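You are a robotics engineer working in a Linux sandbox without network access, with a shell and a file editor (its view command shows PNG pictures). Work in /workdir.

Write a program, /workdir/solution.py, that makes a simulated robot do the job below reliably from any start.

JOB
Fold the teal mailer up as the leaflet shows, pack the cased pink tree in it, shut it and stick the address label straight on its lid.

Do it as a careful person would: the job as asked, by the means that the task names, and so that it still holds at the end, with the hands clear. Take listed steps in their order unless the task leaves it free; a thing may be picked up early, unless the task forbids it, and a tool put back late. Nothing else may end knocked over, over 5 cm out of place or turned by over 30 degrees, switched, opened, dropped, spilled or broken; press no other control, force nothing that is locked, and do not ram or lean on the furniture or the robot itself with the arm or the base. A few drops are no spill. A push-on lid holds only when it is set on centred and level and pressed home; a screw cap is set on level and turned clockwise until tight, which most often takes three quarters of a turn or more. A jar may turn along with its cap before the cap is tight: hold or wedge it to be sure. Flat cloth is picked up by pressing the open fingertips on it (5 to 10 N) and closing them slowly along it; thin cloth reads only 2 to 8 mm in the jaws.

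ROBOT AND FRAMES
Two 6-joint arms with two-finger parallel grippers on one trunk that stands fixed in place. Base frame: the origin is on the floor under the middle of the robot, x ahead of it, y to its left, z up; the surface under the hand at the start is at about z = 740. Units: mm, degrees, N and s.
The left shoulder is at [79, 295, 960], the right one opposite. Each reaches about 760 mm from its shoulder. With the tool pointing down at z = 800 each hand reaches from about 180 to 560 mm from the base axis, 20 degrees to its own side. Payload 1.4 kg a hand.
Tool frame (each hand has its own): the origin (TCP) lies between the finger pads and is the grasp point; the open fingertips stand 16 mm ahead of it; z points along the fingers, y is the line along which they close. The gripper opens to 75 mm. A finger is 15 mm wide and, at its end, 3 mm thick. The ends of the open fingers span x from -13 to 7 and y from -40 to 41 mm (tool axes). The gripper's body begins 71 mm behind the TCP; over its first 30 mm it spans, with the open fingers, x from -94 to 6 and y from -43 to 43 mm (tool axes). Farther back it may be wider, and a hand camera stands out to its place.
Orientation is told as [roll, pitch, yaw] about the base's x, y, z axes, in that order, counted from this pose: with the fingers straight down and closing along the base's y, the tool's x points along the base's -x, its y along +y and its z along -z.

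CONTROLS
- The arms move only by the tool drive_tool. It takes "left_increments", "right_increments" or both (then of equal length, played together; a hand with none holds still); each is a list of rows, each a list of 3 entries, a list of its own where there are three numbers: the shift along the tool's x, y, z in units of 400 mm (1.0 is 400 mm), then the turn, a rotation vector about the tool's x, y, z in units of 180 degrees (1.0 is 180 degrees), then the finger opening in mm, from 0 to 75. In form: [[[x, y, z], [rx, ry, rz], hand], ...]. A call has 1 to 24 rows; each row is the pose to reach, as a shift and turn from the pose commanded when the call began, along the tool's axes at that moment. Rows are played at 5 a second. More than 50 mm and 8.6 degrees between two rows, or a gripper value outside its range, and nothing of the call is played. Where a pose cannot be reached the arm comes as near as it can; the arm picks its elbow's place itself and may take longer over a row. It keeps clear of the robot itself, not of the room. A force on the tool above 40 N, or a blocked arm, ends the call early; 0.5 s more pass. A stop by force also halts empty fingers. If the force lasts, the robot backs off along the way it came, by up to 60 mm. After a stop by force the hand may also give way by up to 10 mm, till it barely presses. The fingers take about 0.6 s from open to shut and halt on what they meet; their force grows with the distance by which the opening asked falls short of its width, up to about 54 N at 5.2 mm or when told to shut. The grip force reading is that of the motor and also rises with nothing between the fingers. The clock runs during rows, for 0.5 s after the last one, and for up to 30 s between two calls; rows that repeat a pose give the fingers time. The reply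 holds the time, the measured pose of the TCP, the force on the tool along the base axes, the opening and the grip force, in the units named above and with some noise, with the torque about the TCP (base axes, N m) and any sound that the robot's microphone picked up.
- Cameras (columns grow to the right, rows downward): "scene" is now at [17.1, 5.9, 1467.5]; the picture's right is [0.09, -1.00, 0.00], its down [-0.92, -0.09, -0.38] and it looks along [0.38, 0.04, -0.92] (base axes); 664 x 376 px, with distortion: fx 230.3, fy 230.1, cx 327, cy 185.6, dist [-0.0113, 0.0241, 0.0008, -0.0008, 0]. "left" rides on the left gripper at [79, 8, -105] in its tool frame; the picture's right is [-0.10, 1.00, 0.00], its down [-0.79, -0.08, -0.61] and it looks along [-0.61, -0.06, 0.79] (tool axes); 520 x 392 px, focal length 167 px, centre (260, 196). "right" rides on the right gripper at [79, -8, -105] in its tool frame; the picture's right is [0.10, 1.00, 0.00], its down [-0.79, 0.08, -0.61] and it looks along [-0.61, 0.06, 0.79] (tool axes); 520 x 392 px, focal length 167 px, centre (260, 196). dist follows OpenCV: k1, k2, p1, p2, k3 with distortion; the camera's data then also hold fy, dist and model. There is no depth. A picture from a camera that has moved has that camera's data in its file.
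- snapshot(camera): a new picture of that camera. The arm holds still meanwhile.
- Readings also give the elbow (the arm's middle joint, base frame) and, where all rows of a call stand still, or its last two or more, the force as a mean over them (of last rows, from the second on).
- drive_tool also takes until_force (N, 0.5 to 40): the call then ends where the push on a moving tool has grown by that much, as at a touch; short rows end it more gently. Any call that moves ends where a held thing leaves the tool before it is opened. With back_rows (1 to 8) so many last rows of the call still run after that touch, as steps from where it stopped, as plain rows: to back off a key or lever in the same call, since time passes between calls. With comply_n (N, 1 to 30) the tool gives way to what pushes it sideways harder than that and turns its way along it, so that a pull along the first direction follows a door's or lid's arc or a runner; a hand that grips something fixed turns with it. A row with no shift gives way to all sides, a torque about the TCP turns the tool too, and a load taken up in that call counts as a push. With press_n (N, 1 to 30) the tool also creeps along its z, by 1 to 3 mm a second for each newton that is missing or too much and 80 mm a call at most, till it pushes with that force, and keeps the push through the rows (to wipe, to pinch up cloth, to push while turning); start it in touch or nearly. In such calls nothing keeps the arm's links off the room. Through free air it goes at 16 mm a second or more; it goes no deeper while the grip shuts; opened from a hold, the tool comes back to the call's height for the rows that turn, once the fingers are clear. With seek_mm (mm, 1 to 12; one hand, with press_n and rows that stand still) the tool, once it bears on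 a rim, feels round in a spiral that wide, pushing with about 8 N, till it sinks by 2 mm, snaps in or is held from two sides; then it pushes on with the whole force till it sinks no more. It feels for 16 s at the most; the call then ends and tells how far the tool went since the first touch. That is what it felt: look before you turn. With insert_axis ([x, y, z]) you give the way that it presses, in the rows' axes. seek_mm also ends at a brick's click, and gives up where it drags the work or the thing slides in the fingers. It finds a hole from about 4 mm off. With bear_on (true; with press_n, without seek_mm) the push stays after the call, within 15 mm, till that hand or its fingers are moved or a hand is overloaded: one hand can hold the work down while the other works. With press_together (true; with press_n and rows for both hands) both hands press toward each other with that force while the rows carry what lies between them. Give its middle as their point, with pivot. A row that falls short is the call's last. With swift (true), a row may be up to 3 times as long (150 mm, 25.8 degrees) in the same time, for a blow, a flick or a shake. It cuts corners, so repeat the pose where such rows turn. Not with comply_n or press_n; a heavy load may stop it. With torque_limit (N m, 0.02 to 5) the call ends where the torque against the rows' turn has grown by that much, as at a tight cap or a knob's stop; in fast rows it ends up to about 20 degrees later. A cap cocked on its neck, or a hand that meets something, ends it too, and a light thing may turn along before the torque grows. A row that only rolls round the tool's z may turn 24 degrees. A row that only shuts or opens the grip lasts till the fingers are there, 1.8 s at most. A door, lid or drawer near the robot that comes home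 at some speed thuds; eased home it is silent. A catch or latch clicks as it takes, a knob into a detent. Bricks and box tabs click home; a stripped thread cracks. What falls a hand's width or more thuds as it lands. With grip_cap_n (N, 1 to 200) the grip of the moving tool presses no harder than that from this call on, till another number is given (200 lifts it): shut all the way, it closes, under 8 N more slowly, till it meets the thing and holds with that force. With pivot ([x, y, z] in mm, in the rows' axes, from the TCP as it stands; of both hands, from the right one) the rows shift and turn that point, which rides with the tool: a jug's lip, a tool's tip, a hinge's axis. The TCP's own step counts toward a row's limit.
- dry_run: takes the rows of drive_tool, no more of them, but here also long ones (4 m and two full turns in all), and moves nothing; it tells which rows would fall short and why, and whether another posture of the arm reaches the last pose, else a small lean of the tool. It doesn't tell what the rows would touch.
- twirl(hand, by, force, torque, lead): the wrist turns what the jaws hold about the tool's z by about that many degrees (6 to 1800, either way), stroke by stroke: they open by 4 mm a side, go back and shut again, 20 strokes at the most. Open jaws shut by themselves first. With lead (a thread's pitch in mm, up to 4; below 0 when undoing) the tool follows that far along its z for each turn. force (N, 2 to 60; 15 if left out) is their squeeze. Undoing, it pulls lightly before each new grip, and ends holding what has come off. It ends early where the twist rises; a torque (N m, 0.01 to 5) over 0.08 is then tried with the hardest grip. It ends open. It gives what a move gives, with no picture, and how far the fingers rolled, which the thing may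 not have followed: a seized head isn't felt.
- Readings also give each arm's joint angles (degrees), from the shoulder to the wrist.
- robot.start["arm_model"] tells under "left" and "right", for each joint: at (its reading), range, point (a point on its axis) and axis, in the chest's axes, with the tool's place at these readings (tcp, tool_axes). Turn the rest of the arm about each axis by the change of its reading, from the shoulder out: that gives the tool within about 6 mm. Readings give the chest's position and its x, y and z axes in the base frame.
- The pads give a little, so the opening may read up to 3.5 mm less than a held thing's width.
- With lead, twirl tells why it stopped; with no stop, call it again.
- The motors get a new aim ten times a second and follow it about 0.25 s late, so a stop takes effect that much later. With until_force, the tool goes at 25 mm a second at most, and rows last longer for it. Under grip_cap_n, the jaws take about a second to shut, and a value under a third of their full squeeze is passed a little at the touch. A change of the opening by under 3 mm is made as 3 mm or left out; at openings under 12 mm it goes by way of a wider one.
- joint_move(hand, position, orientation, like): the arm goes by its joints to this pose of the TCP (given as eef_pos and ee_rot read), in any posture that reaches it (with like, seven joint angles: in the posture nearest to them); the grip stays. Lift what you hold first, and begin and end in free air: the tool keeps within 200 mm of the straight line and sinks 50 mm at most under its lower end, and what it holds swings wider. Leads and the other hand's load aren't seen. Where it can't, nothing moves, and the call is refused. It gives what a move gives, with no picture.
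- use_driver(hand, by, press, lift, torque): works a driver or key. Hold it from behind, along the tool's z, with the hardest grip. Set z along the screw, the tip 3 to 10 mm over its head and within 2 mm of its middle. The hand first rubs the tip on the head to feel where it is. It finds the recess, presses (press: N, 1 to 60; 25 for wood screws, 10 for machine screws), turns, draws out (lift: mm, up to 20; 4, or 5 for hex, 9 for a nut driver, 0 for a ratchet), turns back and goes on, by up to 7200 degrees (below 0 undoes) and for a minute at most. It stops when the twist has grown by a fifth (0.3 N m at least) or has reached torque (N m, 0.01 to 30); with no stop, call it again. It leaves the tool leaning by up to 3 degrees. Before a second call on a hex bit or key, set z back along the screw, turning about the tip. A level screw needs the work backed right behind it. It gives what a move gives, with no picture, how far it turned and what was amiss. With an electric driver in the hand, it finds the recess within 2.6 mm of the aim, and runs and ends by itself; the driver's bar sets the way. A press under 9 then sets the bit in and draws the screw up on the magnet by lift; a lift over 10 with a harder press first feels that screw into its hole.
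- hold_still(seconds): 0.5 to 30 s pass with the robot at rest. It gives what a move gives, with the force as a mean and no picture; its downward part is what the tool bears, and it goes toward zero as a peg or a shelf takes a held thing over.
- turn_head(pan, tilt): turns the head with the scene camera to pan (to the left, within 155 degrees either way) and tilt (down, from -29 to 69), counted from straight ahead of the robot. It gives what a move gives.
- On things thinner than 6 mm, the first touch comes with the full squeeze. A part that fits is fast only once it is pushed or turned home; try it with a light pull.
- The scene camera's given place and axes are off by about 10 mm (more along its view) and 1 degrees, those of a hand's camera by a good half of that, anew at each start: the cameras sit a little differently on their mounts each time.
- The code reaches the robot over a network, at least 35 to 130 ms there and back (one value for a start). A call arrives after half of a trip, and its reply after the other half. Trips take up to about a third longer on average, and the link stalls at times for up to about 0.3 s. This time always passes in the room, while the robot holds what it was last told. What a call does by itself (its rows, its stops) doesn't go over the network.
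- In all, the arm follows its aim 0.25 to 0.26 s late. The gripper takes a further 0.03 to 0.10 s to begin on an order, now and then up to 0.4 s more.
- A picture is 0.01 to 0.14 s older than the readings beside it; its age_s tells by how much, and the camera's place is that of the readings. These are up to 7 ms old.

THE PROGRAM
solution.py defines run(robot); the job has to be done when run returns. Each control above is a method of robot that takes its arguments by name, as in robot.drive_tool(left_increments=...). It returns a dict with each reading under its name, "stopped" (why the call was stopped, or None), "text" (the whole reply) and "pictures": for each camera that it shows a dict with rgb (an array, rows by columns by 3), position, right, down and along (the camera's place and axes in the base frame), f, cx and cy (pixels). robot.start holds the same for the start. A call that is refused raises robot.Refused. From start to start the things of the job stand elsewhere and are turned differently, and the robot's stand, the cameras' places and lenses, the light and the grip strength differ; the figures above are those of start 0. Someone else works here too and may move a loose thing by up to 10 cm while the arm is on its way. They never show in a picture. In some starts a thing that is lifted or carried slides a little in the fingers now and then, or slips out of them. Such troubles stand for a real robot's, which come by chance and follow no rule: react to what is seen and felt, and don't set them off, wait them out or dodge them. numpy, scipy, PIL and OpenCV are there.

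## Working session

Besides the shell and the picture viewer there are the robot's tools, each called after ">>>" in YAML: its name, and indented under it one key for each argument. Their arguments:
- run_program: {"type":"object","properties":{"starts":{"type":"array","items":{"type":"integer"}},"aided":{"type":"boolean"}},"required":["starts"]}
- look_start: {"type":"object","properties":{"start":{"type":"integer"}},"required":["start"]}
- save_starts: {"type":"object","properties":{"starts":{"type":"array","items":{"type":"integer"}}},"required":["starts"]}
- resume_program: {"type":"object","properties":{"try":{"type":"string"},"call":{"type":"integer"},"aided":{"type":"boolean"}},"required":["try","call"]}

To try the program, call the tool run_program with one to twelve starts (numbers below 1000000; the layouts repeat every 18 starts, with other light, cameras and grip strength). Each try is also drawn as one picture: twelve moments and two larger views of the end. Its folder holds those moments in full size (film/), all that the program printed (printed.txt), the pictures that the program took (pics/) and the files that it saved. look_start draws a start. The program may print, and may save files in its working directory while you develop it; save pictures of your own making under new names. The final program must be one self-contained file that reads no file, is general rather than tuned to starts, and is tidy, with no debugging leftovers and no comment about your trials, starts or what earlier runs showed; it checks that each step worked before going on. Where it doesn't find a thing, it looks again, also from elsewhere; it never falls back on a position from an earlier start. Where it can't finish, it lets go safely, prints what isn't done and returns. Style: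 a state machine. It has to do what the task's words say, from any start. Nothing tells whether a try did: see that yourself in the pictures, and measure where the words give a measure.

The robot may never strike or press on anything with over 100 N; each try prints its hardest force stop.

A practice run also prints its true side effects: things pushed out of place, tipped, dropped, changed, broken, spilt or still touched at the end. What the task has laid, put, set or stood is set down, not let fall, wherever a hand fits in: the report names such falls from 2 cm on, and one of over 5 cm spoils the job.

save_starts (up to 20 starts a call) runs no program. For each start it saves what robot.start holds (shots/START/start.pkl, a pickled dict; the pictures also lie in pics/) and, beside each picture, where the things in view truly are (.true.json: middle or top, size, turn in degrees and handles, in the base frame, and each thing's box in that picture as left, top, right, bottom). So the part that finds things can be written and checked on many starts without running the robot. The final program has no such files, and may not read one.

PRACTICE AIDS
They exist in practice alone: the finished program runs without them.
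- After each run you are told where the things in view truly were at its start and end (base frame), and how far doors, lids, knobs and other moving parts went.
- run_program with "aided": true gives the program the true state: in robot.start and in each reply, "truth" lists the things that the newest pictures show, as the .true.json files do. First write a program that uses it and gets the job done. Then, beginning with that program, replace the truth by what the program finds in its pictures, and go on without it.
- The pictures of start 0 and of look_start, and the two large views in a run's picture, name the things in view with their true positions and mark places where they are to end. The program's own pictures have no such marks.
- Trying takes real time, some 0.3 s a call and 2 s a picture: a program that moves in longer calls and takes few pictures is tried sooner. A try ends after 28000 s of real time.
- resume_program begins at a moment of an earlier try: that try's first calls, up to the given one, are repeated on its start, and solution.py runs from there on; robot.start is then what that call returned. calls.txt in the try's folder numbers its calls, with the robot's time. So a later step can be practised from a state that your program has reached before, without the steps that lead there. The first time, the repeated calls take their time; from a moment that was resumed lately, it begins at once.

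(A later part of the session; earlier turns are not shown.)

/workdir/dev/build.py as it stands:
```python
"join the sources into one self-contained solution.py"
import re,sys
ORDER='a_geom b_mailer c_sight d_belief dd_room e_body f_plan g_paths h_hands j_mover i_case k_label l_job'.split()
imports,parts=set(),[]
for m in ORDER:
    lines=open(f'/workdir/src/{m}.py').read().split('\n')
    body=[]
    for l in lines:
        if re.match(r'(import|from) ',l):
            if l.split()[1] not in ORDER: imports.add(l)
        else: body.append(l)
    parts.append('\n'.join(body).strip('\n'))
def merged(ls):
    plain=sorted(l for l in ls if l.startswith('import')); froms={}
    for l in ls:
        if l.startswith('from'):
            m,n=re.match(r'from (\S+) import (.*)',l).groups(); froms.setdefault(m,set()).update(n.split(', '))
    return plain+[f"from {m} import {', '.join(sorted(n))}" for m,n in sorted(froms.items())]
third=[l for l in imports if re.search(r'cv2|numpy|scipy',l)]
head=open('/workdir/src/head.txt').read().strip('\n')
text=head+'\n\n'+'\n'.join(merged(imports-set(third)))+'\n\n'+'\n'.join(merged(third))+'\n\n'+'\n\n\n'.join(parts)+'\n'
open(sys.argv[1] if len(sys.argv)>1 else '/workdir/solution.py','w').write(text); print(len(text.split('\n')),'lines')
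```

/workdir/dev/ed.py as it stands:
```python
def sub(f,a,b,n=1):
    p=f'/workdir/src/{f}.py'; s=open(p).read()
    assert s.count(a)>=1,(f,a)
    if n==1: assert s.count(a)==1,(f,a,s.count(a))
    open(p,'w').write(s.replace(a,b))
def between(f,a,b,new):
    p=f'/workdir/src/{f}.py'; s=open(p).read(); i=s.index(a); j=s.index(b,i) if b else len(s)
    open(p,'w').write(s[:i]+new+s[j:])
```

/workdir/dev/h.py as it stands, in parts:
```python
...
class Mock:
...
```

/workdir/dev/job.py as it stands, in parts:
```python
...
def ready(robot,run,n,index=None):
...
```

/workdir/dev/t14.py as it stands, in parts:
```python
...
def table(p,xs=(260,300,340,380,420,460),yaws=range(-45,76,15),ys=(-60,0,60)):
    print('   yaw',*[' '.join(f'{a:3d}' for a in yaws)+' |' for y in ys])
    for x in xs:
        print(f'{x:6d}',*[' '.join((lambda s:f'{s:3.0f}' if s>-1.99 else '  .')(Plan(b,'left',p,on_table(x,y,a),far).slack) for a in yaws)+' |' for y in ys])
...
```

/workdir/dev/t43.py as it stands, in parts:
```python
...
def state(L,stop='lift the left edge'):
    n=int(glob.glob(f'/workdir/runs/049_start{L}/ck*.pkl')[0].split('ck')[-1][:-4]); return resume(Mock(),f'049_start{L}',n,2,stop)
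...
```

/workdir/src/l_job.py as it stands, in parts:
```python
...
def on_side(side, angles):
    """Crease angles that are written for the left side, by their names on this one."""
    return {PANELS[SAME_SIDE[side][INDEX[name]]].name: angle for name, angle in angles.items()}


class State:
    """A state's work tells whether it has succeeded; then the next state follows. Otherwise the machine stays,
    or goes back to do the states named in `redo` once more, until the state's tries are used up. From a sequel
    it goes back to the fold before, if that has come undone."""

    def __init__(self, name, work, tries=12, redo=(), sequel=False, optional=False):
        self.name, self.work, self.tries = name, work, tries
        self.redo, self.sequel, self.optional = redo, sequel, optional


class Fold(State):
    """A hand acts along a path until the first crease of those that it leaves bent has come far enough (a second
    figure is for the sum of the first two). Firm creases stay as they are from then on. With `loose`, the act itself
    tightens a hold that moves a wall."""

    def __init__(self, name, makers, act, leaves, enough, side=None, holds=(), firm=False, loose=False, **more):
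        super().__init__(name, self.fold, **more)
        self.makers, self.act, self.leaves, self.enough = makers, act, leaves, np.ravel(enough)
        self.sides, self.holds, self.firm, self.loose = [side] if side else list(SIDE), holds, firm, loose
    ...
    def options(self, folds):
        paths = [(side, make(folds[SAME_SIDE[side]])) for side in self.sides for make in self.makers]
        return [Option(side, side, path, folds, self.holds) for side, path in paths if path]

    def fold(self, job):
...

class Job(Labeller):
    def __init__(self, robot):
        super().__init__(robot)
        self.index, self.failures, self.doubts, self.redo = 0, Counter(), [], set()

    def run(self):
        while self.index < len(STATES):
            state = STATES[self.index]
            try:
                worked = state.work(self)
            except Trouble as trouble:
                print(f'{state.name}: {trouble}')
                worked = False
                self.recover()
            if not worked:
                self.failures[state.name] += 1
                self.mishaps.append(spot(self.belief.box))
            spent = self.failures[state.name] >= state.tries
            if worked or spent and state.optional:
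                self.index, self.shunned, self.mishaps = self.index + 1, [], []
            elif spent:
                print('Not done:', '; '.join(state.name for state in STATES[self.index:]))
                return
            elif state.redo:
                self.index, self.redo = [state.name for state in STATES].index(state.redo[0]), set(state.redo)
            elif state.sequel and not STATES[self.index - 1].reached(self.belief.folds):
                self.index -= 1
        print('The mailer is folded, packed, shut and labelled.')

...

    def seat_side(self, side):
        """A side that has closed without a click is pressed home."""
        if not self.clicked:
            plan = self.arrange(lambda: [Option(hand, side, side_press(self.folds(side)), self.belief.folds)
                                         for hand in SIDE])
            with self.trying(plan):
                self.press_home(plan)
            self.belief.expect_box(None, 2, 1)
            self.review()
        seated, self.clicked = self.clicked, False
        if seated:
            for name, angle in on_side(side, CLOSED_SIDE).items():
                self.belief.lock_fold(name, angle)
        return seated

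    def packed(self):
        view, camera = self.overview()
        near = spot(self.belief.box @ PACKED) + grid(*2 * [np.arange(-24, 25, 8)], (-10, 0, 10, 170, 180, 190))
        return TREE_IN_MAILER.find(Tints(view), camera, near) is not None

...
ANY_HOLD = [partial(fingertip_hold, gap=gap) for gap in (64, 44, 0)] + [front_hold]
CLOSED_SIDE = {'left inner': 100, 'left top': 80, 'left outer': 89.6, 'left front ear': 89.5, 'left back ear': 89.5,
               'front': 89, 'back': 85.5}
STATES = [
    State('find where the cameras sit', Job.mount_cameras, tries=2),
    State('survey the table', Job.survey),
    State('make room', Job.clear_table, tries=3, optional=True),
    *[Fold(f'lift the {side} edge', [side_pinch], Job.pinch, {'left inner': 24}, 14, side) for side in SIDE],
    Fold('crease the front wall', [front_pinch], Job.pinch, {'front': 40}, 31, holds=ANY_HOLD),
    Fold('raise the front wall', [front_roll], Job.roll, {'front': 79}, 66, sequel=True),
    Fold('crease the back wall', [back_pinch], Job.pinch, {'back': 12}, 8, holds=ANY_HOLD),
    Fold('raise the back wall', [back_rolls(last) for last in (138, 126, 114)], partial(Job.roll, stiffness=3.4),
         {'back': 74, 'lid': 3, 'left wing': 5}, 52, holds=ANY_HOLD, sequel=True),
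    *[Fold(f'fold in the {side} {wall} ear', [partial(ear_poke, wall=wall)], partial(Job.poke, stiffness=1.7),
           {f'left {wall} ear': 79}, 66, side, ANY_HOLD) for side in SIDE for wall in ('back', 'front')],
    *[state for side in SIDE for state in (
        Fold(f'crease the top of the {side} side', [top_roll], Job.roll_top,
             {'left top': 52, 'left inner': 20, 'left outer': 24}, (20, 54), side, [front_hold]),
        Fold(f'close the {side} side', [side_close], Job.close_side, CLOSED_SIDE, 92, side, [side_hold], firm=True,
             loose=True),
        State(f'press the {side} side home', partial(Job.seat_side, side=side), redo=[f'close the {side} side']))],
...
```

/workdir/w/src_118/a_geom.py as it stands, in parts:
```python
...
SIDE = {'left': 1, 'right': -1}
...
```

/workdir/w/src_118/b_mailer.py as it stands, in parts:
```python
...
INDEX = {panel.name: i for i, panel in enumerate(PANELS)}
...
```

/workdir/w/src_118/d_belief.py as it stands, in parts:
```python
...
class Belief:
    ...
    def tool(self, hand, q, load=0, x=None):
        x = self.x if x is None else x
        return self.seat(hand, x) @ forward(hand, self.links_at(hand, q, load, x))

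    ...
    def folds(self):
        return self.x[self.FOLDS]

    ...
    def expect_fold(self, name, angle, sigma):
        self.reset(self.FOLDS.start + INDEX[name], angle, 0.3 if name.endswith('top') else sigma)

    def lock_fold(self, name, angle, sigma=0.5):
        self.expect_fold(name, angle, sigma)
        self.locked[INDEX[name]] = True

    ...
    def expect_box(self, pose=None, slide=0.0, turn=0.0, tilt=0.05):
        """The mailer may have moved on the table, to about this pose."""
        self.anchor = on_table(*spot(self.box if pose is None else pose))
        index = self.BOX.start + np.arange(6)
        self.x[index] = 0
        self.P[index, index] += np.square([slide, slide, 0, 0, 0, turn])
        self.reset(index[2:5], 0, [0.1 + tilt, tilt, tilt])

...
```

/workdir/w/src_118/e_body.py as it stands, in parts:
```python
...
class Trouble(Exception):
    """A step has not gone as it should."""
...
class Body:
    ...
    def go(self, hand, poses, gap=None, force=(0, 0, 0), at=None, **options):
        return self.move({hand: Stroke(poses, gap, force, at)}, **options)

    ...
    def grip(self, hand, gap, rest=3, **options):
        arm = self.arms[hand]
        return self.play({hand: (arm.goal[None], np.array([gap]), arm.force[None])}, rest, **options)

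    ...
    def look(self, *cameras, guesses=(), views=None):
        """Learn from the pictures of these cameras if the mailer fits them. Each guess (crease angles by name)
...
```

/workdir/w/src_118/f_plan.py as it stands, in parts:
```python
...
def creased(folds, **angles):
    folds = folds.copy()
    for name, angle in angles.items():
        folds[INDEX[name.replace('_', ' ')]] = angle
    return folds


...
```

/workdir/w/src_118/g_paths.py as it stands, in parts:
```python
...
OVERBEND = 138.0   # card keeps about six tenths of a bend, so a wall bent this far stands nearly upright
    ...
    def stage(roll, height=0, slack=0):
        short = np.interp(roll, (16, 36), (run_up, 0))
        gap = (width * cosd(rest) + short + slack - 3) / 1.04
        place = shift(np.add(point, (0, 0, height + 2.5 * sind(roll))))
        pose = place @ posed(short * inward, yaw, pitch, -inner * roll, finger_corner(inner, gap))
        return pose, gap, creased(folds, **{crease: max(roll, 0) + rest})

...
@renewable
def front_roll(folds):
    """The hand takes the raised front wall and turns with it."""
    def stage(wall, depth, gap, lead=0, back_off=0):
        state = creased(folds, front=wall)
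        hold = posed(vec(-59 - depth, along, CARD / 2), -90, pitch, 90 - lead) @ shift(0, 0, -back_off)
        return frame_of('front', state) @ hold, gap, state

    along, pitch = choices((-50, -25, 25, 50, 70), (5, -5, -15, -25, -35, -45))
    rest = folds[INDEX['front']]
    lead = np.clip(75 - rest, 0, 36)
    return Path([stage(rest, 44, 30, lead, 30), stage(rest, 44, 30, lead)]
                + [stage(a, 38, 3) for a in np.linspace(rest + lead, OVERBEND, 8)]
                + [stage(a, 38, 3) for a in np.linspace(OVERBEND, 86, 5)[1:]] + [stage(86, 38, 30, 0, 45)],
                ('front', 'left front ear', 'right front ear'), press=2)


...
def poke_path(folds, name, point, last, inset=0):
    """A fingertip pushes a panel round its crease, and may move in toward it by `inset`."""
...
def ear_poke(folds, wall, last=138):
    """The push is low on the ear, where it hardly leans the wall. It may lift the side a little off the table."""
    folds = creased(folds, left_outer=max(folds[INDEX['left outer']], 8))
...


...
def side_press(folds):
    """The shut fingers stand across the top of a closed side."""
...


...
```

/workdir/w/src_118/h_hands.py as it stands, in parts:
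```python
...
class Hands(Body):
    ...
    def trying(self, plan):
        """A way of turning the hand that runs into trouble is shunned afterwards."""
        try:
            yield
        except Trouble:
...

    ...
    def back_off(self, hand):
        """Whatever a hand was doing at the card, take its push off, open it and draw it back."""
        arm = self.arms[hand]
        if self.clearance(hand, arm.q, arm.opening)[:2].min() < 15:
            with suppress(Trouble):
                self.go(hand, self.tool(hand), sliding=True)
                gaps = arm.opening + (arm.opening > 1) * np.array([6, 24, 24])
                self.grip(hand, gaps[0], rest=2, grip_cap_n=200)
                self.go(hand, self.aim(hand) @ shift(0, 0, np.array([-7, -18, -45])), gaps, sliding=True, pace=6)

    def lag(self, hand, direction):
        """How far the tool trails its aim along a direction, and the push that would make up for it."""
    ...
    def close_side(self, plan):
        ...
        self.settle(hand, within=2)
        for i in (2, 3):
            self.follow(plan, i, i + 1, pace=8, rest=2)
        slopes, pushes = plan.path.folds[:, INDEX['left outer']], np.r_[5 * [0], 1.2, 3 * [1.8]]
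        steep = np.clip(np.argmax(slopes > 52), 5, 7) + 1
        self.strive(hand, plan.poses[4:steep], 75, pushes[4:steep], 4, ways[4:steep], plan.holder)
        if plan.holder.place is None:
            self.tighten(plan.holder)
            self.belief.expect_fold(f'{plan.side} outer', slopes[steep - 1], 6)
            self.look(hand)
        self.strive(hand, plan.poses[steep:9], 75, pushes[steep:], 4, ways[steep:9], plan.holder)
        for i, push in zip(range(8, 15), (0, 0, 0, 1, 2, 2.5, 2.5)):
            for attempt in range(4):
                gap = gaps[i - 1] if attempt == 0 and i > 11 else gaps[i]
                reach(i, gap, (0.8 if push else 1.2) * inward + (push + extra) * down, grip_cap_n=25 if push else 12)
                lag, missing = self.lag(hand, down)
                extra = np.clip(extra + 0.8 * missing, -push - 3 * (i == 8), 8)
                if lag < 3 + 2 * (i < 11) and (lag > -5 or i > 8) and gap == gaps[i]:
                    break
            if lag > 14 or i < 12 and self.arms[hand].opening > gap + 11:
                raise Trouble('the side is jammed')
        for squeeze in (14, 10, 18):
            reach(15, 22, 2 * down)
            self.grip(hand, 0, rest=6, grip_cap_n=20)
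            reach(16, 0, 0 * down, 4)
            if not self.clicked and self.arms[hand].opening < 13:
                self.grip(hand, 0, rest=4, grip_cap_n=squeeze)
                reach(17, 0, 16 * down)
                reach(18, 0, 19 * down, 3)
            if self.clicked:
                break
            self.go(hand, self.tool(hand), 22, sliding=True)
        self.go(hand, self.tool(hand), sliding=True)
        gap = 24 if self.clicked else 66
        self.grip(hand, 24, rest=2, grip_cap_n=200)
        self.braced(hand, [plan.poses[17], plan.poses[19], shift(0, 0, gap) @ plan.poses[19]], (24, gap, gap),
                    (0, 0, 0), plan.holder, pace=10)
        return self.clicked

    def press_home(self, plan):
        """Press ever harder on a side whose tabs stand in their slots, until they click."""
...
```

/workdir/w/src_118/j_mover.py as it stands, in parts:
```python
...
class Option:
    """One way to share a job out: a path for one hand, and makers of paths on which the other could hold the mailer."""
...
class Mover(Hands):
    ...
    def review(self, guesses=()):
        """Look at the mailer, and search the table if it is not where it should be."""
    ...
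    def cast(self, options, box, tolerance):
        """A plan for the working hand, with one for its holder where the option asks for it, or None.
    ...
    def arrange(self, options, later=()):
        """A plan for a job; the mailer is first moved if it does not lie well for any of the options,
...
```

```bash
cd /workdir/dev; cat > e119.py <<'E'
from ed import *
sub('h_hands',"""            self.belief.expect_fold(f'{plan.side} outer', slopes[steep - 1], 6)
            self.look(hand)
""","""            self.belief.expect_fold(f'{plan.side} outer', slopes[steep - 1], 6)
            self.belief.expect_box(None, 6, 3.5, tilt=1.5)
            seen = self.look(hand).good or self.look('scene').good
            self.belief.expect_box()
            if not seen:
                raise Trouble('the mailer has slipped away')
""")
sub('h_hands',"""            if self.clicked:
                break
            self.go(hand, self.tool(hand), 22, sliding=True)
        self.go(hand, self.tool(hand), sliding=True)
        gap = 24 if self.clicked else 66
        self.grip(hand, 24, rest=2, grip_cap_n=200)
""","""            self.go(hand, self.tool(hand), sliding=True)
            self.grip(hand, 22, rest=2, grip_cap_n=200)
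            if self.clicked:
                break
        gap = 24 if self.clicked else 66
""")
sub('g_paths','''def front_roll(folds):
    """The hand takes the raised front wall and turns with it."""''','''def front_roll(folds, last):
    """The hand takes the raised front wall and turns with it. The more upright it stays, the less its ears
    are in the way of the sides."""''')
sub('g_paths',"np.linspace(rest + lead, OVERBEND, 8)]","np.linspace(rest + lead, last, 8)]")
sub('g_paths',"np.linspace(OVERBEND, 86, 5)[1:]] + [stage(86, 38, 30, 0, 45)],\n                ('front', 'left front ear', 'right front ear'), press=2)",
 "np.linspace(last, 88, 5)[1:]] + [stage(88, 38, 30, 0, 45)],\n                ('front', 'left front ear', 'right front ear'), bias=(OVERBEND - last) / 1.5, press=2)")
between('l_job','class State:','class Fold(State):','''class State:
    """A state's work tells whether it has succeeded; then the next state follows. Otherwise the machine stays,
    or goes back to do the states named in `redo` once more, until the state's tries are used up. It also goes
    back to a fold that the state `needs`, if that has come undone."""

    def __init__(self, name, work, tries=12, redo=(), needs=(), optional=False):
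        self.name, self.work, self.tries = name, work, tries
        self.redo, self.needs, self.optional = redo, needs, optional


''')
sub('l_job','''class Job(Labeller):''','''class EarFold(Fold):
    def reached(self, folds):
        """An ear that is out keeps its side flat, so behind a raised side it is in, whether it is seen or not."""
        outer, top = (folds[INDEX[f'{self.sides[0]} {name}']] for name in ('outer', 'top'))
        return super().reached(folds) or outer > 15 and top > 20


class Job(Labeller):''')
sub('l_job','''            state = STATES[self.index]
            try:
                worked = state.work(self)
''','''            state = STATES[self.index]
            undone = [i for i, fold in enumerate(STATES)
                      if fold.name in state.needs and not fold.reached(self.belief.folds)]
            try:
                worked = not undone and state.work(self)
''')
sub('l_job','''            elif state.redo:
                self.index, self.redo = [state.name for state in STATES].index(state.redo[0]), set(state.redo)
            elif state.sequel and not STATES[self.index - 1].reached(self.belief.folds):
                self.index -= 1
''','''            elif undone:
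                self.index = undone[0]
            elif state.redo:
                self.index, self.redo = [state.name for state in STATES].index(state.redo[0]), set(state.redo)
''')
between('l_job','    def seat_side(self, side):','    def packed(self):','''    def seat_side(self, side):
        """A side that has closed without a click is pressed home."""
        outer = INDEX[f'{side} outer']
        if not self.clicked and not self.belief.locked[outer]:
            plan = self.arrange(lambda: [Option(hand, side, side_press(self.folds(side)), self.belief.folds)
                                         for hand in SIDE])
            with self.trying(plan):
                self.press_home(plan)
            self.belief.expect_box(None, 2, 1)
            self.review()
        if self.clicked:
            for name, angle in on_side(side, CLOSED_SIDE).items():
                self.belief.lock_fold(name, angle)
        self.clicked = False
        return self.belief.locked[outer]

''')
sub('l_job',"{'left inner': 100, 'left top': 80, 'left outer': 89.6, ","{'left outer': 89.6, 'left top': 80, 'left inner': 100, ")
sub('l_job',"""    Fold('raise the front wall', [front_roll], Job.roll, {'front': 79}, 66, sequel=True),""",
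"""    Fold('raise the front wall', [partial(front_roll, last=last) for last in (148, 138)], Job.roll, {'front': 86}, 66,
         needs=['crease the front wall']),""")
sub('l_job',"holds=ANY_HOLD, sequel=True),","holds=ANY_HOLD, needs=['crease the back wall']),")
sub('l_job',"""    *[Fold(f'fold in the {side} {wall} ear', [partial(ear_poke, wall=wall)], partial(Job.poke, stiffness=1.7),
           {f'left {wall} ear': 79}, 66, side, ANY_HOLD) for side in SIDE for wall in ('back', 'front')],""",
"""    *[EarFold(name, [partial(ear_poke, wall=wall)], partial(Job.poke, stiffness=1.7), {f'left {wall} ear': 79}, 66,
              side, ANY_HOLD) for side in SIDE for name, wall in zip(EARS[side], WALLS)],""")
sub('l_job',"(20, 54), side, [front_hold]),","(20, 54), side, [front_hold], needs=EARS[side]),")
sub('l_job',"""CLOSED_SIDE, 92, side, [side_hold], firm=True,
             loose=True),""","""CLOSED_SIDE, 78, side, [side_hold], firm=True,
             loose=True, needs=EARS[side]),""")
sub('l_job',"STATES = [\n","WALLS = ('back', 'front')\nEARS = {side: [f'fold in the {side} {wall} ear' for wall in WALLS] for side in SIDE}\nSTATES = [\n")
E
python3 e119.py; cd ..; diff -r w/src_118 src -x __pycache__ | grep -c '^[<>]'; cat dev/mk.py dev/mall.sh; grep -n "bias" src/f_plan.py src/j_mover.py; grep -h "raise the front" runs/11[358]_*/printed.txt | cut -c1-60; grep -l "raise the front" runs/11[358]_*/printed.txt
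```

```text
73
"python3 mk.py RUN N INDEX [stop]: the job on the mock robot from a checkpoint"
from job import *
a=sys.argv; os.makedirs('/tmp/mock',exist_ok=True); os.chdir('/tmp/mock')
resume(Mock(),a[1],int(a[2]),int(a[3]) if len(a)>3 else None,a[4] if len(a)>4 else None)
#!/bin/bash
export OMP_NUM_THREADS=1 OPENBLAS_NUM_THREADS=1
# the job on the mock robot for the calibrated layouts
cd /workdir/dev
for L in "$@"; do R=104_start$L; [ -d ../runs/$R ] || R=049_start$L
 nice -n 19 python3 mk.py $R $(ls ../runs/$R/ck*.pkl | grep -o 'ck[0-9]*' | tr -d ck | sort -n | tail -1) 2 > ../w/m$L.txt 2>&1; done
src/f_plan.py:87:    def __init__(self, stages, touching=(), free=False, bias=0.0, contact=TIP, press=0, shove=(0, 0, 0), sweep=None,
src/f_plan.py:106:        self.cost += bias
458-476 [6] raise the front wall: True | front 81/82 | box 4
204-225 [6] raise the front wall: True | front 81/82 | box 4
245-262 [6] raise the front wall: True | front ?/82 | box 38
245-264 [6] raise the front wall: True | front ?/81 | box 43
275-292 [6] raise the front wall: True | front ?/81 | box 38
342-361 [6] raise the front wall: True | front ?/83 | box 44
200-217 [6] raise the front wall: True | front ?/81 | box 35
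413-430 [6] raise the front wall: True | front 81/82 | box 3
473-490 [6] raise the front wall: True | front ?/82 | box 39
267-285 [6] raise the front wall: True | front ?/81 | box 42
242-260 [6] raise the front wall: True | front 81/82 | box 4
294-312 [6] raise the front wall: True | front ?/80 | box 44
runs/113_start45/printed.txt
runs/113_start47/printed.txt
runs/113_start48/printed.txt
runs/113_start49/printed.txt
runs/115_start115/printed.txt
runs/115_start120/printed.txt
runs/115_start131/printed.txt
runs/115_start51/printed.txt
runs/118_start131/printed.txt
runs/118_start145/printed.txt
runs/118_start150/printed.txt
runs/118_start158/printed.txt
```

```bash
cd /workdir/dev; export OMP_NUM_THREADS=1 OPENBLAS_NUM_THREADS=1; cat > t94.py <<'E'
from job import *
os.makedirs('/tmp/mock',exist_ok=True); os.chdir('/tmp/mock')
C=[('113_start45',458),('113_start47',204),('113_start48',245),('113_start49',245),('115_start115',275),('115_start120',342),('115_start131',200),('115_start51',413),('118_start131',473),('118_start145',267),('118_start150',242),('118_start158',294)]
for r,n in C:
    b=ready(Mock(),r,n,6); s=STATES[6]; t=time.time()
    out=[]
    for o in (s.options(b.belief.folds)[:2],s.options(b.belief.folds)):
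        p=b.cast(o,b.belief.box)
        out.append(None if p is None else (p.hand,p.side,round(p.slack),round(p.path.folds[:,INDEX['front']].max())))
    print(r,[ (o.hand,round(o.path.folds[:,1].max())) for o in s.options(b.belief.folds)] if n==458 else '',out,f'{time.time()-t:.0f}s',flush=True)
E
timeout 300 python3 t94.py > /tmp/a0 2>&1 & timeout 400 python3 mk.py 118_start145 873 17 'pack the tree' > /tmp/a1 2>&1; wait; cat /tmp/a0; cut -c1-200 /tmp/a1; grep -n "def cast" -A40 ../src/j_mover.py ../src/f_plan.py ../src/i_case.py ../src/h_hands.py| cut -d- -f3- | head -60
```

```text
Traceback (most recent call last):
  File "/workdir/dev/t94.py", line 8, in <module>
    p=b.cast(o,b.belief.box)
TypeError: Mover.cast() missing 1 required positional argument: 'tolerance'
873-873 [11] fold in the right back ear: TROUBLE | front ?/90 back ?/86 Lfear ?/90 Lbear ?/89 Louter ?/89 Ltop ?/80 Linner ?/100 Rfear ?/27 Rbear ?/46 Rtop ?/52 Rinner ?/34 | est 439 159 27 3s 274M
fold in the right back ear: there is no place where the hands can do it
876-876 [11] fold in the right back ear: TROUBLE |  | est 439 159 27 2s 274M
fold in the right back ear: there is no place where the hands can do it
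879-879 [11] fold in the right back ear: TROUBLE |  | est 439 159 27 2s 274M
fold in the right back ear: there is no place where the hands can do it
882-882 [11] fold in the right back ear: TROUBLE |  | est 439 159 27 2s 274M
fold in the right back ear: there is no place where the hands can do it
885-885 [11] fold in the right back ear: TROUBLE |  | est 439 159 27 2s 274M
fold in the right back ear: there is no place where the hands can do it
888-888 [11] fold in the right back ear: TROUBLE |  | est 439 159 27 2s 274M
fold in the right back ear: there is no place where the hands can do it
891-891 [11] fold in the right back ear: TROUBLE |  | est 439 159 27 2s 274M
fold in the right back ear: there is no place where the hands can do it
894-894 [11] fold in the right back ear: TROUBLE |  | est 439 159 27 2s 274M
fold in the right back ear: there is no place where the hands can do it
897-897 [11] fold in the right back ear: TROUBLE |  | est 439 159 27 2s 274M
fold in the right back ear: there is no place where the hands can do it
900-900 [11] fold in the right back ear: TROUBLE |  | est 439 159 27 2s 274M
fold in the right back ear: there is no place where the hands can do it
903-903 [11] fold in the right back ear: TROUBLE |  | est 439 159 27 2s 274M
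fold in the right back ear: there is no place where the hands can do it
906-906 [11] fold in the right back ear: TROUBLE |  | est 439 159 27 2s 274M
fold in the right back ear: there is no place where the hands can do it
Not done: fold in the right back ear; fold in the right front ear; crease the top of the left side; close the left side; press the left side home; crease the top of the right side; close the right sid
../src/j_mover.py:153:    def cast(self, options, box, tolerance):
        """A plan for the working hand, with one for its holder where the option asks for it, or None.
        The holder makes way for the worker if it can, else the worker for the holder."""
        plans = [(Plan(self, option.hand, option.side, option.path, box,
                       NOBODY if option.needs_hold else self.balls(OTHER[option.hand])), option)
                 for option in options if option.headroom(self, box) >= tolerance]
        plans = sorted((pair for pair in plans if pair[0].slack >= tolerance), key=lambda pair: pair[0].cost)
        for worker_yields, (plan, option) in product((False, True), plans):
            if not option.needs_hold:
                return plan
            hand, worker = OTHER[plan.hand], NOBODY if worker_yields else joined(plan.balls())
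            for path in option.holds:
                holder = Plan(self, hand, hand, path, box, (len(path.gaps) - 1) * [NOBODY] + [worker])
                if holder.slack >= tolerance:
                    work = Plan(self, plan.hand, plan.side, plan.path, box, holder.balls()[-1]) if worker_yields else plan
                    if work.slack >= tolerance:
                        work.holder = holder
                        return work

    def ill_luck(self, spots):
        """How often the present job has failed at about these spots."""
        return sum(np.exp(-(norm(difference(spots, bad) * EFFORT) / 60) ** 2) for bad in self.mishaps)

    def best_spot(self, options, later):
        """A spot that suits these options, and as many of the jobs that follow as can share it."""
        free, cost, _ = self.routes()
        spots = np.flatnonzero((free > 8) & (cost < 5e3) & (abs(SPOTS[:, 2]) <= 60))
        rooms = [np.full(len(SPOTS), 99.0)]
        for job in chain([options], later):
            room = np.full(len(SPOTS), -99.0)
            room[spots] = np.max([option.leeway(self, BOXES[spots]) for option in job], 0)
            spots = spots[room[spots] > 1]
            if not len(spots):
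                break
            rooms.append(np.minimum(rooms[-1], room))
        merit = np.sum([np.where(room > 1, 6 + np.minimum(room, 12) / len(rooms), 0) for room in rooms[1:]], 0) - cost / 60
        merit -= 20 * self.ill_luck(SPOTS) + np.maximum(NEAREST - SPOTS[:, 0], 0)
        merit[(rooms[1:] or [0 * cost])[0] <= 1] = -np.inf
        for tolerance in (0, -2):
            left = merit.copy()
            for _ in range(min(100, np.isfinite(merit).sum())):
```

```bash
cd /workdir/dev; export OMP_NUM_THREADS=1 OPENBLAS_NUM_THREADS=1; sed -i 's/b.cast(o,b.belief.box)/b.cast(o,b.belief.box,0)/' t94.py; timeout 300 python3 t94.py > /tmp/a0 2>&1 & sed -n 1,150p ../src/f_plan.py; cat > t95.py <<'E'
from job import *
for r,n in (('118_start145',873),('118_start145',803),('118_start145',770),('112_start20',986)):
  b=ready(Mock(),r,n,17); print(r,n,b.belief.folds.round())
  for k in (11,12):
    for o in STATES[k].options(b.belief.folds): print('  ',k,len(o.path.cost),np.isfinite(o.path.cost).sum(),[len(p.cost) for p in o.holds])
E
python3 t95.py; wait; cat /tmp/a0
```

```text
from copy import copy
from e_body import *

# ---------------------------------------------------------------------------
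# Choosing how a hand is turned. Paths are written for the mailer's left side, in its
# frame; for the right side they are mirrored.
# ---------------------------------------------------------------------------

MIRROR = {'left': np.eye(4), 'right': np.diag([1.0, -1.0, 1.0, 1.0])}
SAME_SIDE = {'left': np.arange(len(PANELS)),
             'right': np.array([INDEX[' '.join(OTHER.get(word, word) for word in p.name.split())] for p in PANELS])}
FINGER_DEPTH = np.tile(16 - FINGER_BALLS[:, 2], 2)
ROOM_NEEDED = np.r_[np.interp(FINGER_DEPTH, (3, 11, 22, 68), (-3, -1.5, 0, 4)), np.full(len(BODY_BALLS), 6),
                    np.full(sum(map(len, ARM_BALLS)), 12)]
ARM_ROOM = (RADII + ROOM_NEEDED)[HAND_BALLS:]
LID_PANELS = [panel for panel, rides in zip(PANELS, RIDES_ON) if rides[INDEX['lid']]]
TIP_CORNERS = np.array([(x, y, 16.0) for x in (-8, 6) for y in (-1.7, 1.7)])
TURNS = np.array([posed((0, 0, 0), yaw, pitch, roll, at=np.zeros(3))
                  for yaw in range(-180, 180, 15) for pitch in range(-60, 61, 10) for roll in range(-60, 61, 10)
                  if np.hypot(pitch, roll) < 66])


def mirrored(side, poses):
    return MIRROR[side] @ poses @ MIRROR[side]


def pressing(newtons):
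    return np.array([0.0, 0.0, -newtons])


def creased(folds, **angles):
    folds = folds.copy()
    for name, angle in angles.items():
        folds[INDEX[name.replace('_', ' ')]] = angle
    return folds


def frame_of(name, folds):
    return folded(folds)[INDEX[name]]


def poking(point, direction, turns=TURNS):
    """Poses of a shut hand, turned every way, whose foremost corner touches a point."""
    corners = carry(turns, TIP_CORNERS)
    depth = corners @ direction
    weight = np.exp(depth - depth.max(-1, keepdims=True))
    middle = (corners * weight[..., None]).sum(-2) / weight.sum(-1, keepdims=True)
    return shift(point - middle - (depth.max(-1) - middle @ direction)[..., None] * direction) @ turns


def crowding(spare):
    return np.exp(-np.maximum(spare, -30) / 3)


class Sweep:
    """The rims of the panels that move as the creases go through some states, at every moment of the way."""

    CELL, MARGIN = 4.0, 16

    def __init__(self, states):
        self.moves = RIDES_ON @ np.ptp(states, axis=0) > 0
        way, chosen = np.r_[0, np.cumsum(abs(np.diff(states, axis=0)).max(1))], self.moves[RIM_PANEL]
        moments = vec(*[np.interp(np.arange(0, way[-1] + 1.5, 1.5), way, angles) for angles in states.T])
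        self.points = np.array([apply(folded(folds)[RIM_PANEL[chosen]], RIM[chosen] + (0, 0, CARD / 2))
                                for folds in moments])
        self.low = self.points.min((0, 1), initial=0) - self.CELL * self.MARGIN

    @cached_property
    def field(self):
        cells = np.rint((self.points.reshape(-1, 3) - self.low) / self.CELL).astype(int)
        empty = np.ones(cells.max(0) + self.MARGIN + 1, bool)
        empty[tuple(cells.T)] = False
        return (self.CELL * ndimage.distance_transform_edt(empty) - CARD / 2).astype(np.float32)

    def distance(self, points):
        cells = np.moveaxis((points - self.low) / self.CELL, -1, 0)
        return ndimage.map_coordinates(self.field, cells, order=1, mode='nearest')


class Path:
    """Stages of a move, each with the poses that the tool could take (its ways), its opening and the crease
    angles. After the first, the fingers may touch the panels named. A snug path may come that much nearer to the
    card. A free path may change from one way to another. Where the hand presses down, it also exerts the force
    `shove`. A hand that holds the mailer keeps clear, at its last stage, of the sweep that the other hand causes,
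    and takes the share `lever` of that hand's push."""

    def __init__(self, stages, touching=(), free=False, bias=0.0, contact=TIP, press=0, shove=(0, 0, 0), sweep=None,
                 snug=0, lever=1):
        poses, gaps, folds = zip(*stages)
        self.poses = np.array(np.broadcast_arrays(*poses)).reshape(len(stages), -1, 4, 4)
        self.gaps, self.folds = np.array(gaps, float), np.array(folds)
        self.touching, self.free, self.contact = touching, free, contact
        self.press, self.presses = np.max(press), np.broadcast_to(press, len(stages))
        self.shove, self.sweep, self.lever, self.renew = np.array(shove, float), sweep, lever, None
        self.crease = np.ptp(self.folds, axis=0).argmax()
        self.slack, self.cost = np.full((2, *self.poses.shape[:2]), -99.0)
        needed = (RADII + ROOM_NEEDED)[:HAND_BALLS]
        for i, (poses, gap, folds) in enumerate(zip(self.poses, self.gaps, self.folds)):
            centres = hand_balls(poses, gap)
            ways = np.flatnonzero((centres[..., 2] - needed).min(1) > -3)
            centres = centres[ways]
            card = card_distance(folded(folds), centres) + snug
            card[[INDEX[name] for name in touching if i], :, :FINGERS] = 99
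            spare = np.minimum(card.min(0), np.minimum(centres[..., 2], self.off_sweep(i, centres)))
            self.slack[i, ways], self.cost[i, ways] = (spare - needed).min(1), crowding(spare - needed).sum(1)
        self.cost += bias
        if not free:
            self.slack[:] = self.slack.min(0)

    def part(self, stages):
        part = copy(self)
        for name in ('poses', 'gaps', 'folds', 'presses', 'slack', 'cost'):
            setattr(part, name, getattr(self, name)[stages].copy())
        return part

    def off_sweep(self, i, points):
        return self.sweep.distance(points) if self.sweep and i == len(self.folds) - 1 else 99

    def surroundings(self, body, hand, side, boxes, i, ways):
        """Joint angles, their margins, the arm's balls and their spare room, for ways of a stage."""
        q, gap = body.belief.joints(hand, boxes @ mirrored(side, self.poses[i, ways])), self.gaps[i]
        margin = joint_margin(q) - 4
        reached = margin > -3
        centres = body.belief.balls(hand, q[reached], gap)[0]
        spare = np.minimum(body.room.obstacles(centres) - np.maximum(ROOM_NEEDED, 5),
                           beyond(PLATE, centres) - ROOM_NEEDED) - RADII
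        local = carry(np.broadcast_to(MIRROR[side] @ inv(boxes), (len(q), 4, 4))[reached], centres[:, HAND_BALLS:])
        spare[:, HAND_BALLS:] = np.minimum(spare[:, HAND_BALLS:], self.off_sweep(i, local) - ARM_ROOM)
        command = q[reached]
        if self.presses[i]:
            force = pressing(self.presses[i]) + (boxes @ MIRROR[side])[..., :3, :3] @ self.shove
            command = loaded(hand, command, TIP, np.broadcast_to(force, (len(q), 3))[reached])
            margin[reached] = np.minimum(margin[reached], joint_margin(command) - 3)
        spare = np.minimum(spare, off_trunk(arm_balls(hand, command, gap)[0]) - RADII - BERTH)
        return q, margin, reached, centres, local, spare

    def leeway(self, body, hand, side, boxes):
        """Roughly, how much room (up to 12) the joints and the surroundings leave for each of many poses of the mailer."""
        def room(i, which, ways):
            _, margin, reached, _, arm, spare = self.surroundings(body, hand, side, boxes[which], i, ways)
            card = card_distance(folded(self.folds[i]), arm[:, -3:], LID_PANELS).min(0)
            spare[:, -3:] = np.minimum(spare[:, -3:], card - ARM_ROOM[-3:])
            margin[reached] = np.minimum(margin[reached], spare.min(-1, initial=99) / 2)
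            return margin

        stages = np.unique(np.rint(np.r_[np.linspace(0, len(self.poses) - 1, 5), 1, self.presses.argmax(),
                                         self.folds.sum(1).argmax()]))
        limit = np.full(len(boxes), 12.0)
        for group in stages.astype(int).reshape((-1, 1) if self.free else (1, -1))[::-1]:
            ways = np.flatnonzero(self.slack[group[0]] >= 0)
118_start145 873 [ -0.  90.  86.  -3.   3.  90.  89.  89.  80. 100.   2.  27.  46.  -2.  52.  34.  -1.]
   11 7 23016 [2, 2, 2, 3]
   12 8 26304 [2, 2, 2, 3]
118_start145 803 [ -0.  90.  86.  -2.   1.  90.  89.  88.  80. 100.   2.  64.  49.  -3.  52.  36.  -1.]
   11 7 23016 [2, 2, 2, 3]
   12 6 19728 [2, 2, 2, 3]
118_start145 770 [ -0.  89.  86.  -2.   2.  90.  89.  88.  80. 100.   5.  64.  44.  -3.  52.  33.   0.]
   11 7 23016 [2, 2, 2, 3]
   12 6 19728 [2, 2, 2, 3]
113_start45 [('left', 148), ('left', 138), ('right', 148), ('right', 138)] [None, ('right', 'right', 6, 148)] 0s
113_start47  [('left', 'left', 6, 148), ('left', 'left', 6, 148)] 0s
113_start48  [('left', 'left', 14, 148), ('left', 'left', 14, 148)] 0s
113_start49  [('left', 'left', 16, 148), ('left', 'left', 16, 148)] 0s
115_start115  [('left', 'left', 6, 148), ('left', 'left', 6, 148)] 0s
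115_start120  [('left', 'left', 6, 148), ('left', 'left', 6, 148)] 0s
115_start131  [None, ('right', 'right', 0, 138)] 0s
115_start51  [None, ('right', 'right', 6, 148)] 0s
118_start131  [('left', 'left', 13, 148), ('left', 'left', 13, 148)] 0s
118_start145  [('left', 'left', 6, 148), ('left', 'left', 6, 148)] 0s
118_start150  [('left', 'left', 6, 148), ('left', 'left', 6, 148)] 0s
118_start158  [('left', 'left', 3, 148), ('left', 'left', 3, 148)] 0sTraceback (most recent call last):
  File "/workdir/dev/t95.py", line 3, in <module>
    b=ready(Mock(),r,n,17); print(r,n,b.belief.folds.round())
  File "/workdir/dev/job.py", line 87, in ready
    b=load(robot,run,n)
  File "/workdir/dev/h.py", line 103, in load
    b=_load(robot,run,n)
  File "/workdir/dev/h.py", line 61, in load
    f=glob.glob(f'/workdir/runs/{run}/ck{n}.pkl')+glob.glob(f'/workdir/runs/{run}/fit{n:03d}.pkl'); b=pickle.load(open(f[0],'rb'))
                                                                                                                       ~^^^
IndexError: list index out of range
```

```bash
cd /workdir/dev; export OMP_NUM_THREADS=1 OPENBLAS_NUM_THREADS=1; cat > t95.py <<'E'
from job import *
for r,n in (('118_start145',873),('118_start145',770)):
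  b=ready(Mock(),r,n,17); F=b.folds('right'); print(r,n,F.round())
  for wall in WALLS:
    for pt in ((75,124),(85,118),(95,112),(100,118),(90,128)):
      for outer in (0,8):
        f=creased(F,left_outer=outer); p=poke_path(f,f'left {wall} ear',(pt[0]*(1 if wall=='back' else -1),pt[1]),138)
        print('  ',wall,pt,outer,p.slack.max(1).round(),(p.slack>0).sum(1))
E
python3 t95.py; sed -n 150,227p ../src/f_plan.py
```

```text
118_start145 873 [ -0.  90.  86.  -3.   3.  27.  46.  -2.  52.  34.  -1.  90.  89.  89.  80. 100.   2.]
   back (75, 124) 0 [11.  4.  2.  1.  3.  4.  4.] [88 33  8  3 20 50 68]
   back (75, 124) 8 [10.  4.  1. -0.  2.  3.  4.] [71 27  6  0  5 27 59]
   back (85, 118) 0 [17.  4.  4.  3.  4.  4.  4.] [194  65  22  21  54  91 122]
   back (85, 118) 8 [14.  4.  3.  0.  3.  4.  4.] [163  58  15   1  19  56 101]
   back (95, 112) 0 [18.  4.  4.  4.  4.  4.  4.] [364 134  80  89 139 169 187]
   back (95, 112) 8 [17.  4.  4.  3.  4.  4.  4.] [284 112  47  31  82 126 154]
   back (100, 118) 0 [17.  4.  4.  4.  4.  4.  4.] [542 158 184 234 288 303 303]
   back (100, 118) 8 [16.  4.  4.  3.  4.  4.  4.] [342  95  78 151 227 270 271]
   back (90, 128) 0 [12.  4.  3.  4.  4.  4.  4.] [181  36  39  99 158 185 197]
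   back (90, 128) 8 [9. 4. 1. 3. 4. 4. 4.] [ 80  21   1  32 102 142 173]
   front (75, 124) 0 [16.  4.  4.  4.  3.  2.  2.  3.] [694 308 173  91  22   7  14  25]
   front (75, 124) 8 [11.  4.  4.  4.  1.  1.  0.  2.] [624 262 114  42   2   1   1  11]
   front (85, 118) 0 [18.  4.  4.  4.  4.  4.  4.  4.] [1051  506  331  214  143   76   57   52]
   front (85, 118) 8 [18.  4.  4.  4.  4.  2.  2.  3.] [942 429 235 121  49  19  21  27]
   front (95, 112) 0 [18.  4.  4.  4.  4.  4.  4.  4.] [1454  730  596  453  347  240  148  135]
   front (95, 112) 8 [18.  4.  4.  4.  4.  4.  4.  4.] [1306  627  433  300  188  142  107  105]
   front (100, 118) 0 [18.  4.  4.  4.  4.  4.  4.  4.] [1666  896  740  633  495  375  263  219]
   front (100, 118) 8 [18.  4.  4.  4.  4.  4.  4.  4.] [1456  702  499  407  314  269  208  186]
   front (90, 128) 0 [18.  4.  4.  4.  4.  4.  4.  4.] [1057  474  309  242  185  108   85   80]
   front (90, 128) 8 [17.  4.  4.  4.  3.  4.  3.  4.] [894 339 174  95  64  60  41  59]
118_start145 770 [ -0.  89.  86.  -2.   2.  64.  44.  -3.  52.  33.   0.  90.  89.  88.  80. 100.   5.]
   back (75, 124) 0 [12.  4.  3.  1.  3.  4.  4.] [108  40   9   5  15  45  64]
   back (75, 124) 8 [ 9.  4.  2. -1.  2.  3.  4.] [89 32  6  0  4 26 56]
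   back (85, 118) 0 [17.  4.  4.  3.  4.  4.  4.] [208  82  27  18  54  92 120]
   back (85, 118) 8 [15.  4.  4.  1.  3.  4.  4.] [187  77  19   1  18  57  99]
   back (95, 112) 0 [18.  4.  4.  4.  4.  4.  4.] [384 165  85  80 138 170 179]
   back (95, 112) 8 [18.  4.  4.  3.  4.  4.  4.] [319 137  54  26  80 125 145]
   back (100, 118) 0 [18.  4.  4.  4.  4.  4.  4.] [556 176 181 230 289 296 298]
   back (100, 118) 8 [17.  4.  4.  3.  4.  4.  4.] [366 109  72 144 226 258 264]
   back (90, 128) 0 [13.  4.  3.  4.  4.  4.  4.] [202  48  34  89 149 177 192]
   back (90, 128) 8 [12.  4. -0.  3.  4.  4.  4.] [ 97  28   0  30  93 135 171]
   front (75, 124) 0 [12.  4.  3.  2.  3.  4.] [254  89  24   7  13  25]
   front (75, 124) 8 [9. 4. 1. 1. 1. 3.] [117  44   3   1   2  12]
   front (85, 118) 0 [18.  4.  4.  4.  4.  4.] [573 223 149  78  56  53]
   front (85, 118) 8 [15.  4.  4.  3.  3.  3.] [376 127  50  23  20  27]
   front (95, 112) 0 [18.  4.  4.  4.  4.  4.] [992 461 355 253 155 143]
   front (95, 112) 8 [18.  4.  4.  4.  4.  4.] [752 310 198 154 114 112]
   front (100, 118) 0 [18.  4.  4.  4.  4.  4.] [1157  648  521  383  267  235]
   front (100, 118) 8 [16.  4.  4.  4.  4.  4.] [862 415 338 279 220 202]
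   front (90, 128) 0 [15.  4.  4.  4.  4.  4.] [591 255 201 124  92  88]
   front (90, 128) 8 [13.  4.  3.  4.  4.  4.] [339 104  75  66  52  67]
            ways = np.flatnonzero(self.slack[group[0]] >= 0)
            ways, best = ways[::1 + len(ways) // 70], np.zeros(len(boxes))
            for batch in (ways[k::5] for k in range(5)):
                which, way = grid(np.flatnonzero(best < limit), batch).astype(int).T
                margin = limit[which]
                for i in group:
                    hopeful = margin > best[which]
                    which, way, margin = which[hopeful], way[hopeful], margin[hopeful]
                    for first in range(0, len(which), 5000):
                        part = slice(first, first + 5000)
                        margin[part] = np.minimum(margin[part], room(i, which[part], way[part]))
                np.maximum.at(best, which, margin)
            limit = best
        return limit


class Plan:
    """The best way along a path for a hand and a pose of the mailer; its slack is below 0 where it is too tight."""

    def __init__(self, body, hand, side, path, box, others):
        self.hand, self.side, self.path, self.belief = hand, side, path, body.belief
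        self.holder = self.place = None   # the other hand's plan; where a holding hand has taken its stand
        self.slack, self.cost, self.slacks = -99.0, 1e6, np.full(path.slack.shape[1], -99.0)
        slack, cost = np.full(path.slack.shape, -99.0), np.full(path.slack.shape, 1e6)
        q = np.zeros(slack.shape + (6,))
        for i, box in enumerate(np.broadcast_to(box, (len(slack), 4, 4))):
            ways = np.flatnonzero((path.slack[i] > -3) & (path.free or slack[:i].min(0, initial=0) > -3))
            q[i, ways], margin, reached, centres, arm, spare = path.surroundings(body, hand, side, box, i, ways)
            ways, margin = ways[reached], margin[reached]
            if not len(ways):
                return
            other = ball_distance(centres, *(others[i] if isinstance(others, list) else others))
            spare = np.minimum(spare, other - 10 - RADII - ROOM_NEEDED)
            card = card_distance(folded(path.folds[i]), arm).min(0)
            spare[:, HAND_BALLS:] = np.minimum(spare[:, HAND_BALLS:], card - ARM_ROOM)
            slack[i, ways] = np.minimum(np.minimum(spare.min(1), margin), path.slack[i, ways])
            cost[i, ways] = (path.cost[i, ways] + crowding(spare).sum(1) + crowding(spare.min(1) / 5)
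                             + crowding(margin) + 3 * crowding(margin / 2.7)
                             + (slack[i, ways] < 0) * (30 - 40 * slack[i, ways]))
        for pose in body.shunned:
            cost += 3 * np.exp(-(norm(rotvec(inv(pose) @ mirrored(side, path.poses[1]))) / 12) ** 2)
        self.ways = self.smoothest(cost) if path.free else np.full(len(cost), cost.sum(0).argmin())
        stages = np.arange(len(cost))
        self.local, self.q = mirrored(side, path.poses[stages, self.ways]), q[stages, self.ways]
        self.contact = apply(MIRROR[side], np.broadcast_to(path.contact, (cost.shape[1], 3))[self.ways[-1]])
        self.slack, self.cost, self.slacks = slack[stages, self.ways].min(), cost[stages, self.ways].mean(), slack.min(0)
        if norm(rotvec(inv(self.local[:-1]) @ self.local[1:])).max() > 45 and path.free:
            self.slack = -99.0

    def smoothest(self, cost):
        """The cheapest sequence of ways that turns little from stage to stage."""
        kept = np.argsort(cost, 1)[:, :500]
        turns = [self.path.poses[i, ways, :3, :3].reshape(-1, 9) for i, ways in enumerate(kept)]
        total, back = cost[0, kept[0]], []
        for i in range(1, len(cost)):
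            angle = np.degrees(np.arccos(np.clip((turns[i] @ turns[i - 1].T - 1) / 2, -1, 1)))
            sums = total + (angle / 12) ** 2 + 1e3 * (angle > 27)
            back.append(sums.argmin(1))
            total = sums.min(1) + cost[i, kept[i]]
        choice = [total.argmin()]
        for link in back[::-1]:
            choice.append(link[choice[-1]])
        return kept[np.arange(len(cost)), choice[::-1]]

    def refresh(self):
        """Keep the way, but follow the creases as they are now believed to stand."""
        if self.path.renew:
            path = self.path.renew(self.belief.folds[SAME_SIDE[self.side]])
            self.local = mirrored(self.side, path.poses[np.arange(len(self.ways)), self.ways])

    @property
    def poses(self):
        """The poses in the room, for the place where the mailer is now believed to be."""
        return self.belief.box @ self.local

    def balls(self):
        """The arm's balls at each stage."""
        return [self.belief.balls(self.hand, q, gap) for q, gap in zip(self.q, self.path.gaps)]
```

```bash
cd /workdir/dev; export OMP_NUM_THREADS=1 OPENBLAS_NUM_THREADS=1; cat > e119b.py <<'E'
from ed import *
between('g_paths','def ear_poke(','SIDE_PANELS =','''def ear_poke(folds, wall, last=138):
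    """The push is low on the ear, where it hardly leans the wall, unless a creased side is in the way.
    It may lift the side a little off the table."""
    folds = creased(folds, left_outer=max(folds[INDEX['left outer']], 8))
    x, y = (100, 118) if folds[INDEX['left top']] > 20 else (75, 124)
    return poke_path(folds, f'left {wall} ear', (x if wall == 'back' else -x, y), last)


''')
E
python3 e119b.py; (timeout 250 python3 mk.py 118_start150 242 6 'pack the tree' > /tmp/a0 2>&1 &) ; timeout 250 python3 mk.py 118_start145 873 17 'pack the tree' > /tmp/a1 2>&1; cut -c1-200 /tmp/a1; sleep 20; cut -c1-200 /tmp/a0
```

```text
  use rr 1 [[-15, -20, 30], [-15, -40, 30]] hold bottom 0 5 at [439. 159.  27.] 1s
873-897 [11] fold in the right back ear: True | front ?/90 back ?/86 Lfear ?/90 Lbear ?/89 Louter ?/89 Ltop ?/80 Linner ?/100 Rfear ?/27 Rbear ?/79 Rtop ?/52 Rinner ?/34 | est 439 159 27 2s 273M
  use rr 2 [[-30, -40, 30], [-30, 0, 30]] hold bottom 0 5 at [439. 159.  27.] 1s
897-920 [12] fold in the right front ear: True | Rfear ?/79 | est 438 159 27 2s 274M
920-920 [15] press the left side home: True |  | est 438 159 27 0s 274M
  use rr 6 [[0, -40, 42], [0, -40, 0]] hold front 26 3 at [438. 159.  27.] 0s
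920-984 [17] close the right side: True | Rfear ?/90 Rbear ?/90 Router ?/90 Rtop ?/80 Rinner ?/100 | est 437 159 27 1s 274M
984-984 [18] press the right side home: True |  | est 437 159 27 0s 274M
halt 984
  use ll 6 [[-90, -35, 15], [-90, -35, 2]] at [444. -99.  48.] 0s
242-257 [6] raise the front wall: True | front ?/86 Linner ?/23 Rinner ?/24 | est 444 -99 48 0s 148M
  use ll 2 [[-86, -1, -2], [-86, -1, 47]] hold bottom 64 4 at [444. -99.  48.] 1s
257-284 [7] crease the back wall: True | back ?/12 | est 444 -99 48 1s 391M
  use ll 0 [[-45, -31, -73], [-88, -75, -12]] hold bottom 0 4 at [444. -99.  48.] 1s
284-317 [8] raise the back wall: True | back ?/74 Lwing ?/5 | est 444 -99 48 2s 402M
  use ll 2 [[-15, 10, -50], [-15, -40, -40]] hold bottom 64 6 at [444. -99.  48.] 2s
317-344 [9] fold in the left back ear: True | Lbear ?/79 | est 443 -99 48 2s 402M
  use ll 2 [[-165, 10, 20], [-165, -30, 50]] hold bottom 64 6 at [443. -99.  48.] 2s
344-369 [10] fold in the left front ear: True | Lfear ?/79 | est 443 -99 48 4s 402M
  spot [420. -60. -10.] 4s
  advance 381 6 True [420. -60. -10.] 0s
  use rr 1 [[15, 10, 40], [-15, -20, 50]] hold bottom 64 6 at [420. -60. -10.] 8s
369-411 [11] fold in the right back ear: True | Rbear ?/79 | est 420 -60 -10 8s 402M
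```

```bash
cd /workdir; sleep 25; tail -n +16 /tmp/a0 | cut -c1-160; rm -rf w/src_119; cp -r src w/src_119; python3 dev/build.py w/sol_119.py; cd dev; python3 -c "import h; h.sol('job')"; cat ../solution.py; head -5 ../runs/114_start51/calls.txt | cut -c1-300; df -h /workdir | tail -1
```

```text
411-436 [12] fold in the right front ear: True | Rfear ?/79 | est 419 -60 -10 7s 402M
  use ll 2 [[0, -28, -58], [0, -28, 2]] hold front 26 2 at [419. -60. -10.] 0s
436-473 [13] crease the top of the left side: True | Louter ?/24 Ltop ?/52 Linner ?/20 | est 419 -60 -10 1s 402M
  use ll 5 [[0, -40, -42], [0, -40, 0]] hold front 26 6 at [419. -60. -10.] 0s
473-535 [14] close the left side: True | back ?/86 Lfear ?/90 Lbear ?/90 Louter ?/90 Ltop ?/80 Linner ?/100 | est 419 -60 -10 1s 402M
535-535 [15] press the left side home: True |  | est 419 -60 -10 0s 402M
  use rr 1 [[0, -22, 58], [0, -22, -2]] hold front 26 4 at [419. -60. -10.] 0s
535-572 [16] crease the top of the right side: True | Router ?/24 Rtop ?/52 Rinner ?/20 | est 419 -60 -10 0s 402M
  use rr 3 [[0, -30, 42], [0, -30, 0]] hold front 26 4 at [419. -60. -10.] 0s
572-635 [17] close the right side: True | Rfear ?/90 Rbear ?/90 Router ?/90 Rtop ?/80 Rinner ?/100 | est 418 -60 -10 1s 402M
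635-635 [18] press the right side home: True |  | est 418 -60 -10 0s 402M
halt 635
2974 lines
import sys; sys.path.insert(0,'/workdir/dev')
from job import run
1 2.6 s drive_tool
2 4.6 s drive_tool
3 4.7 s snapshot
4 6.3 s drive_tool
5 6.3 s snapshot
/dev/vda        252G   16G   66G  20% /
```

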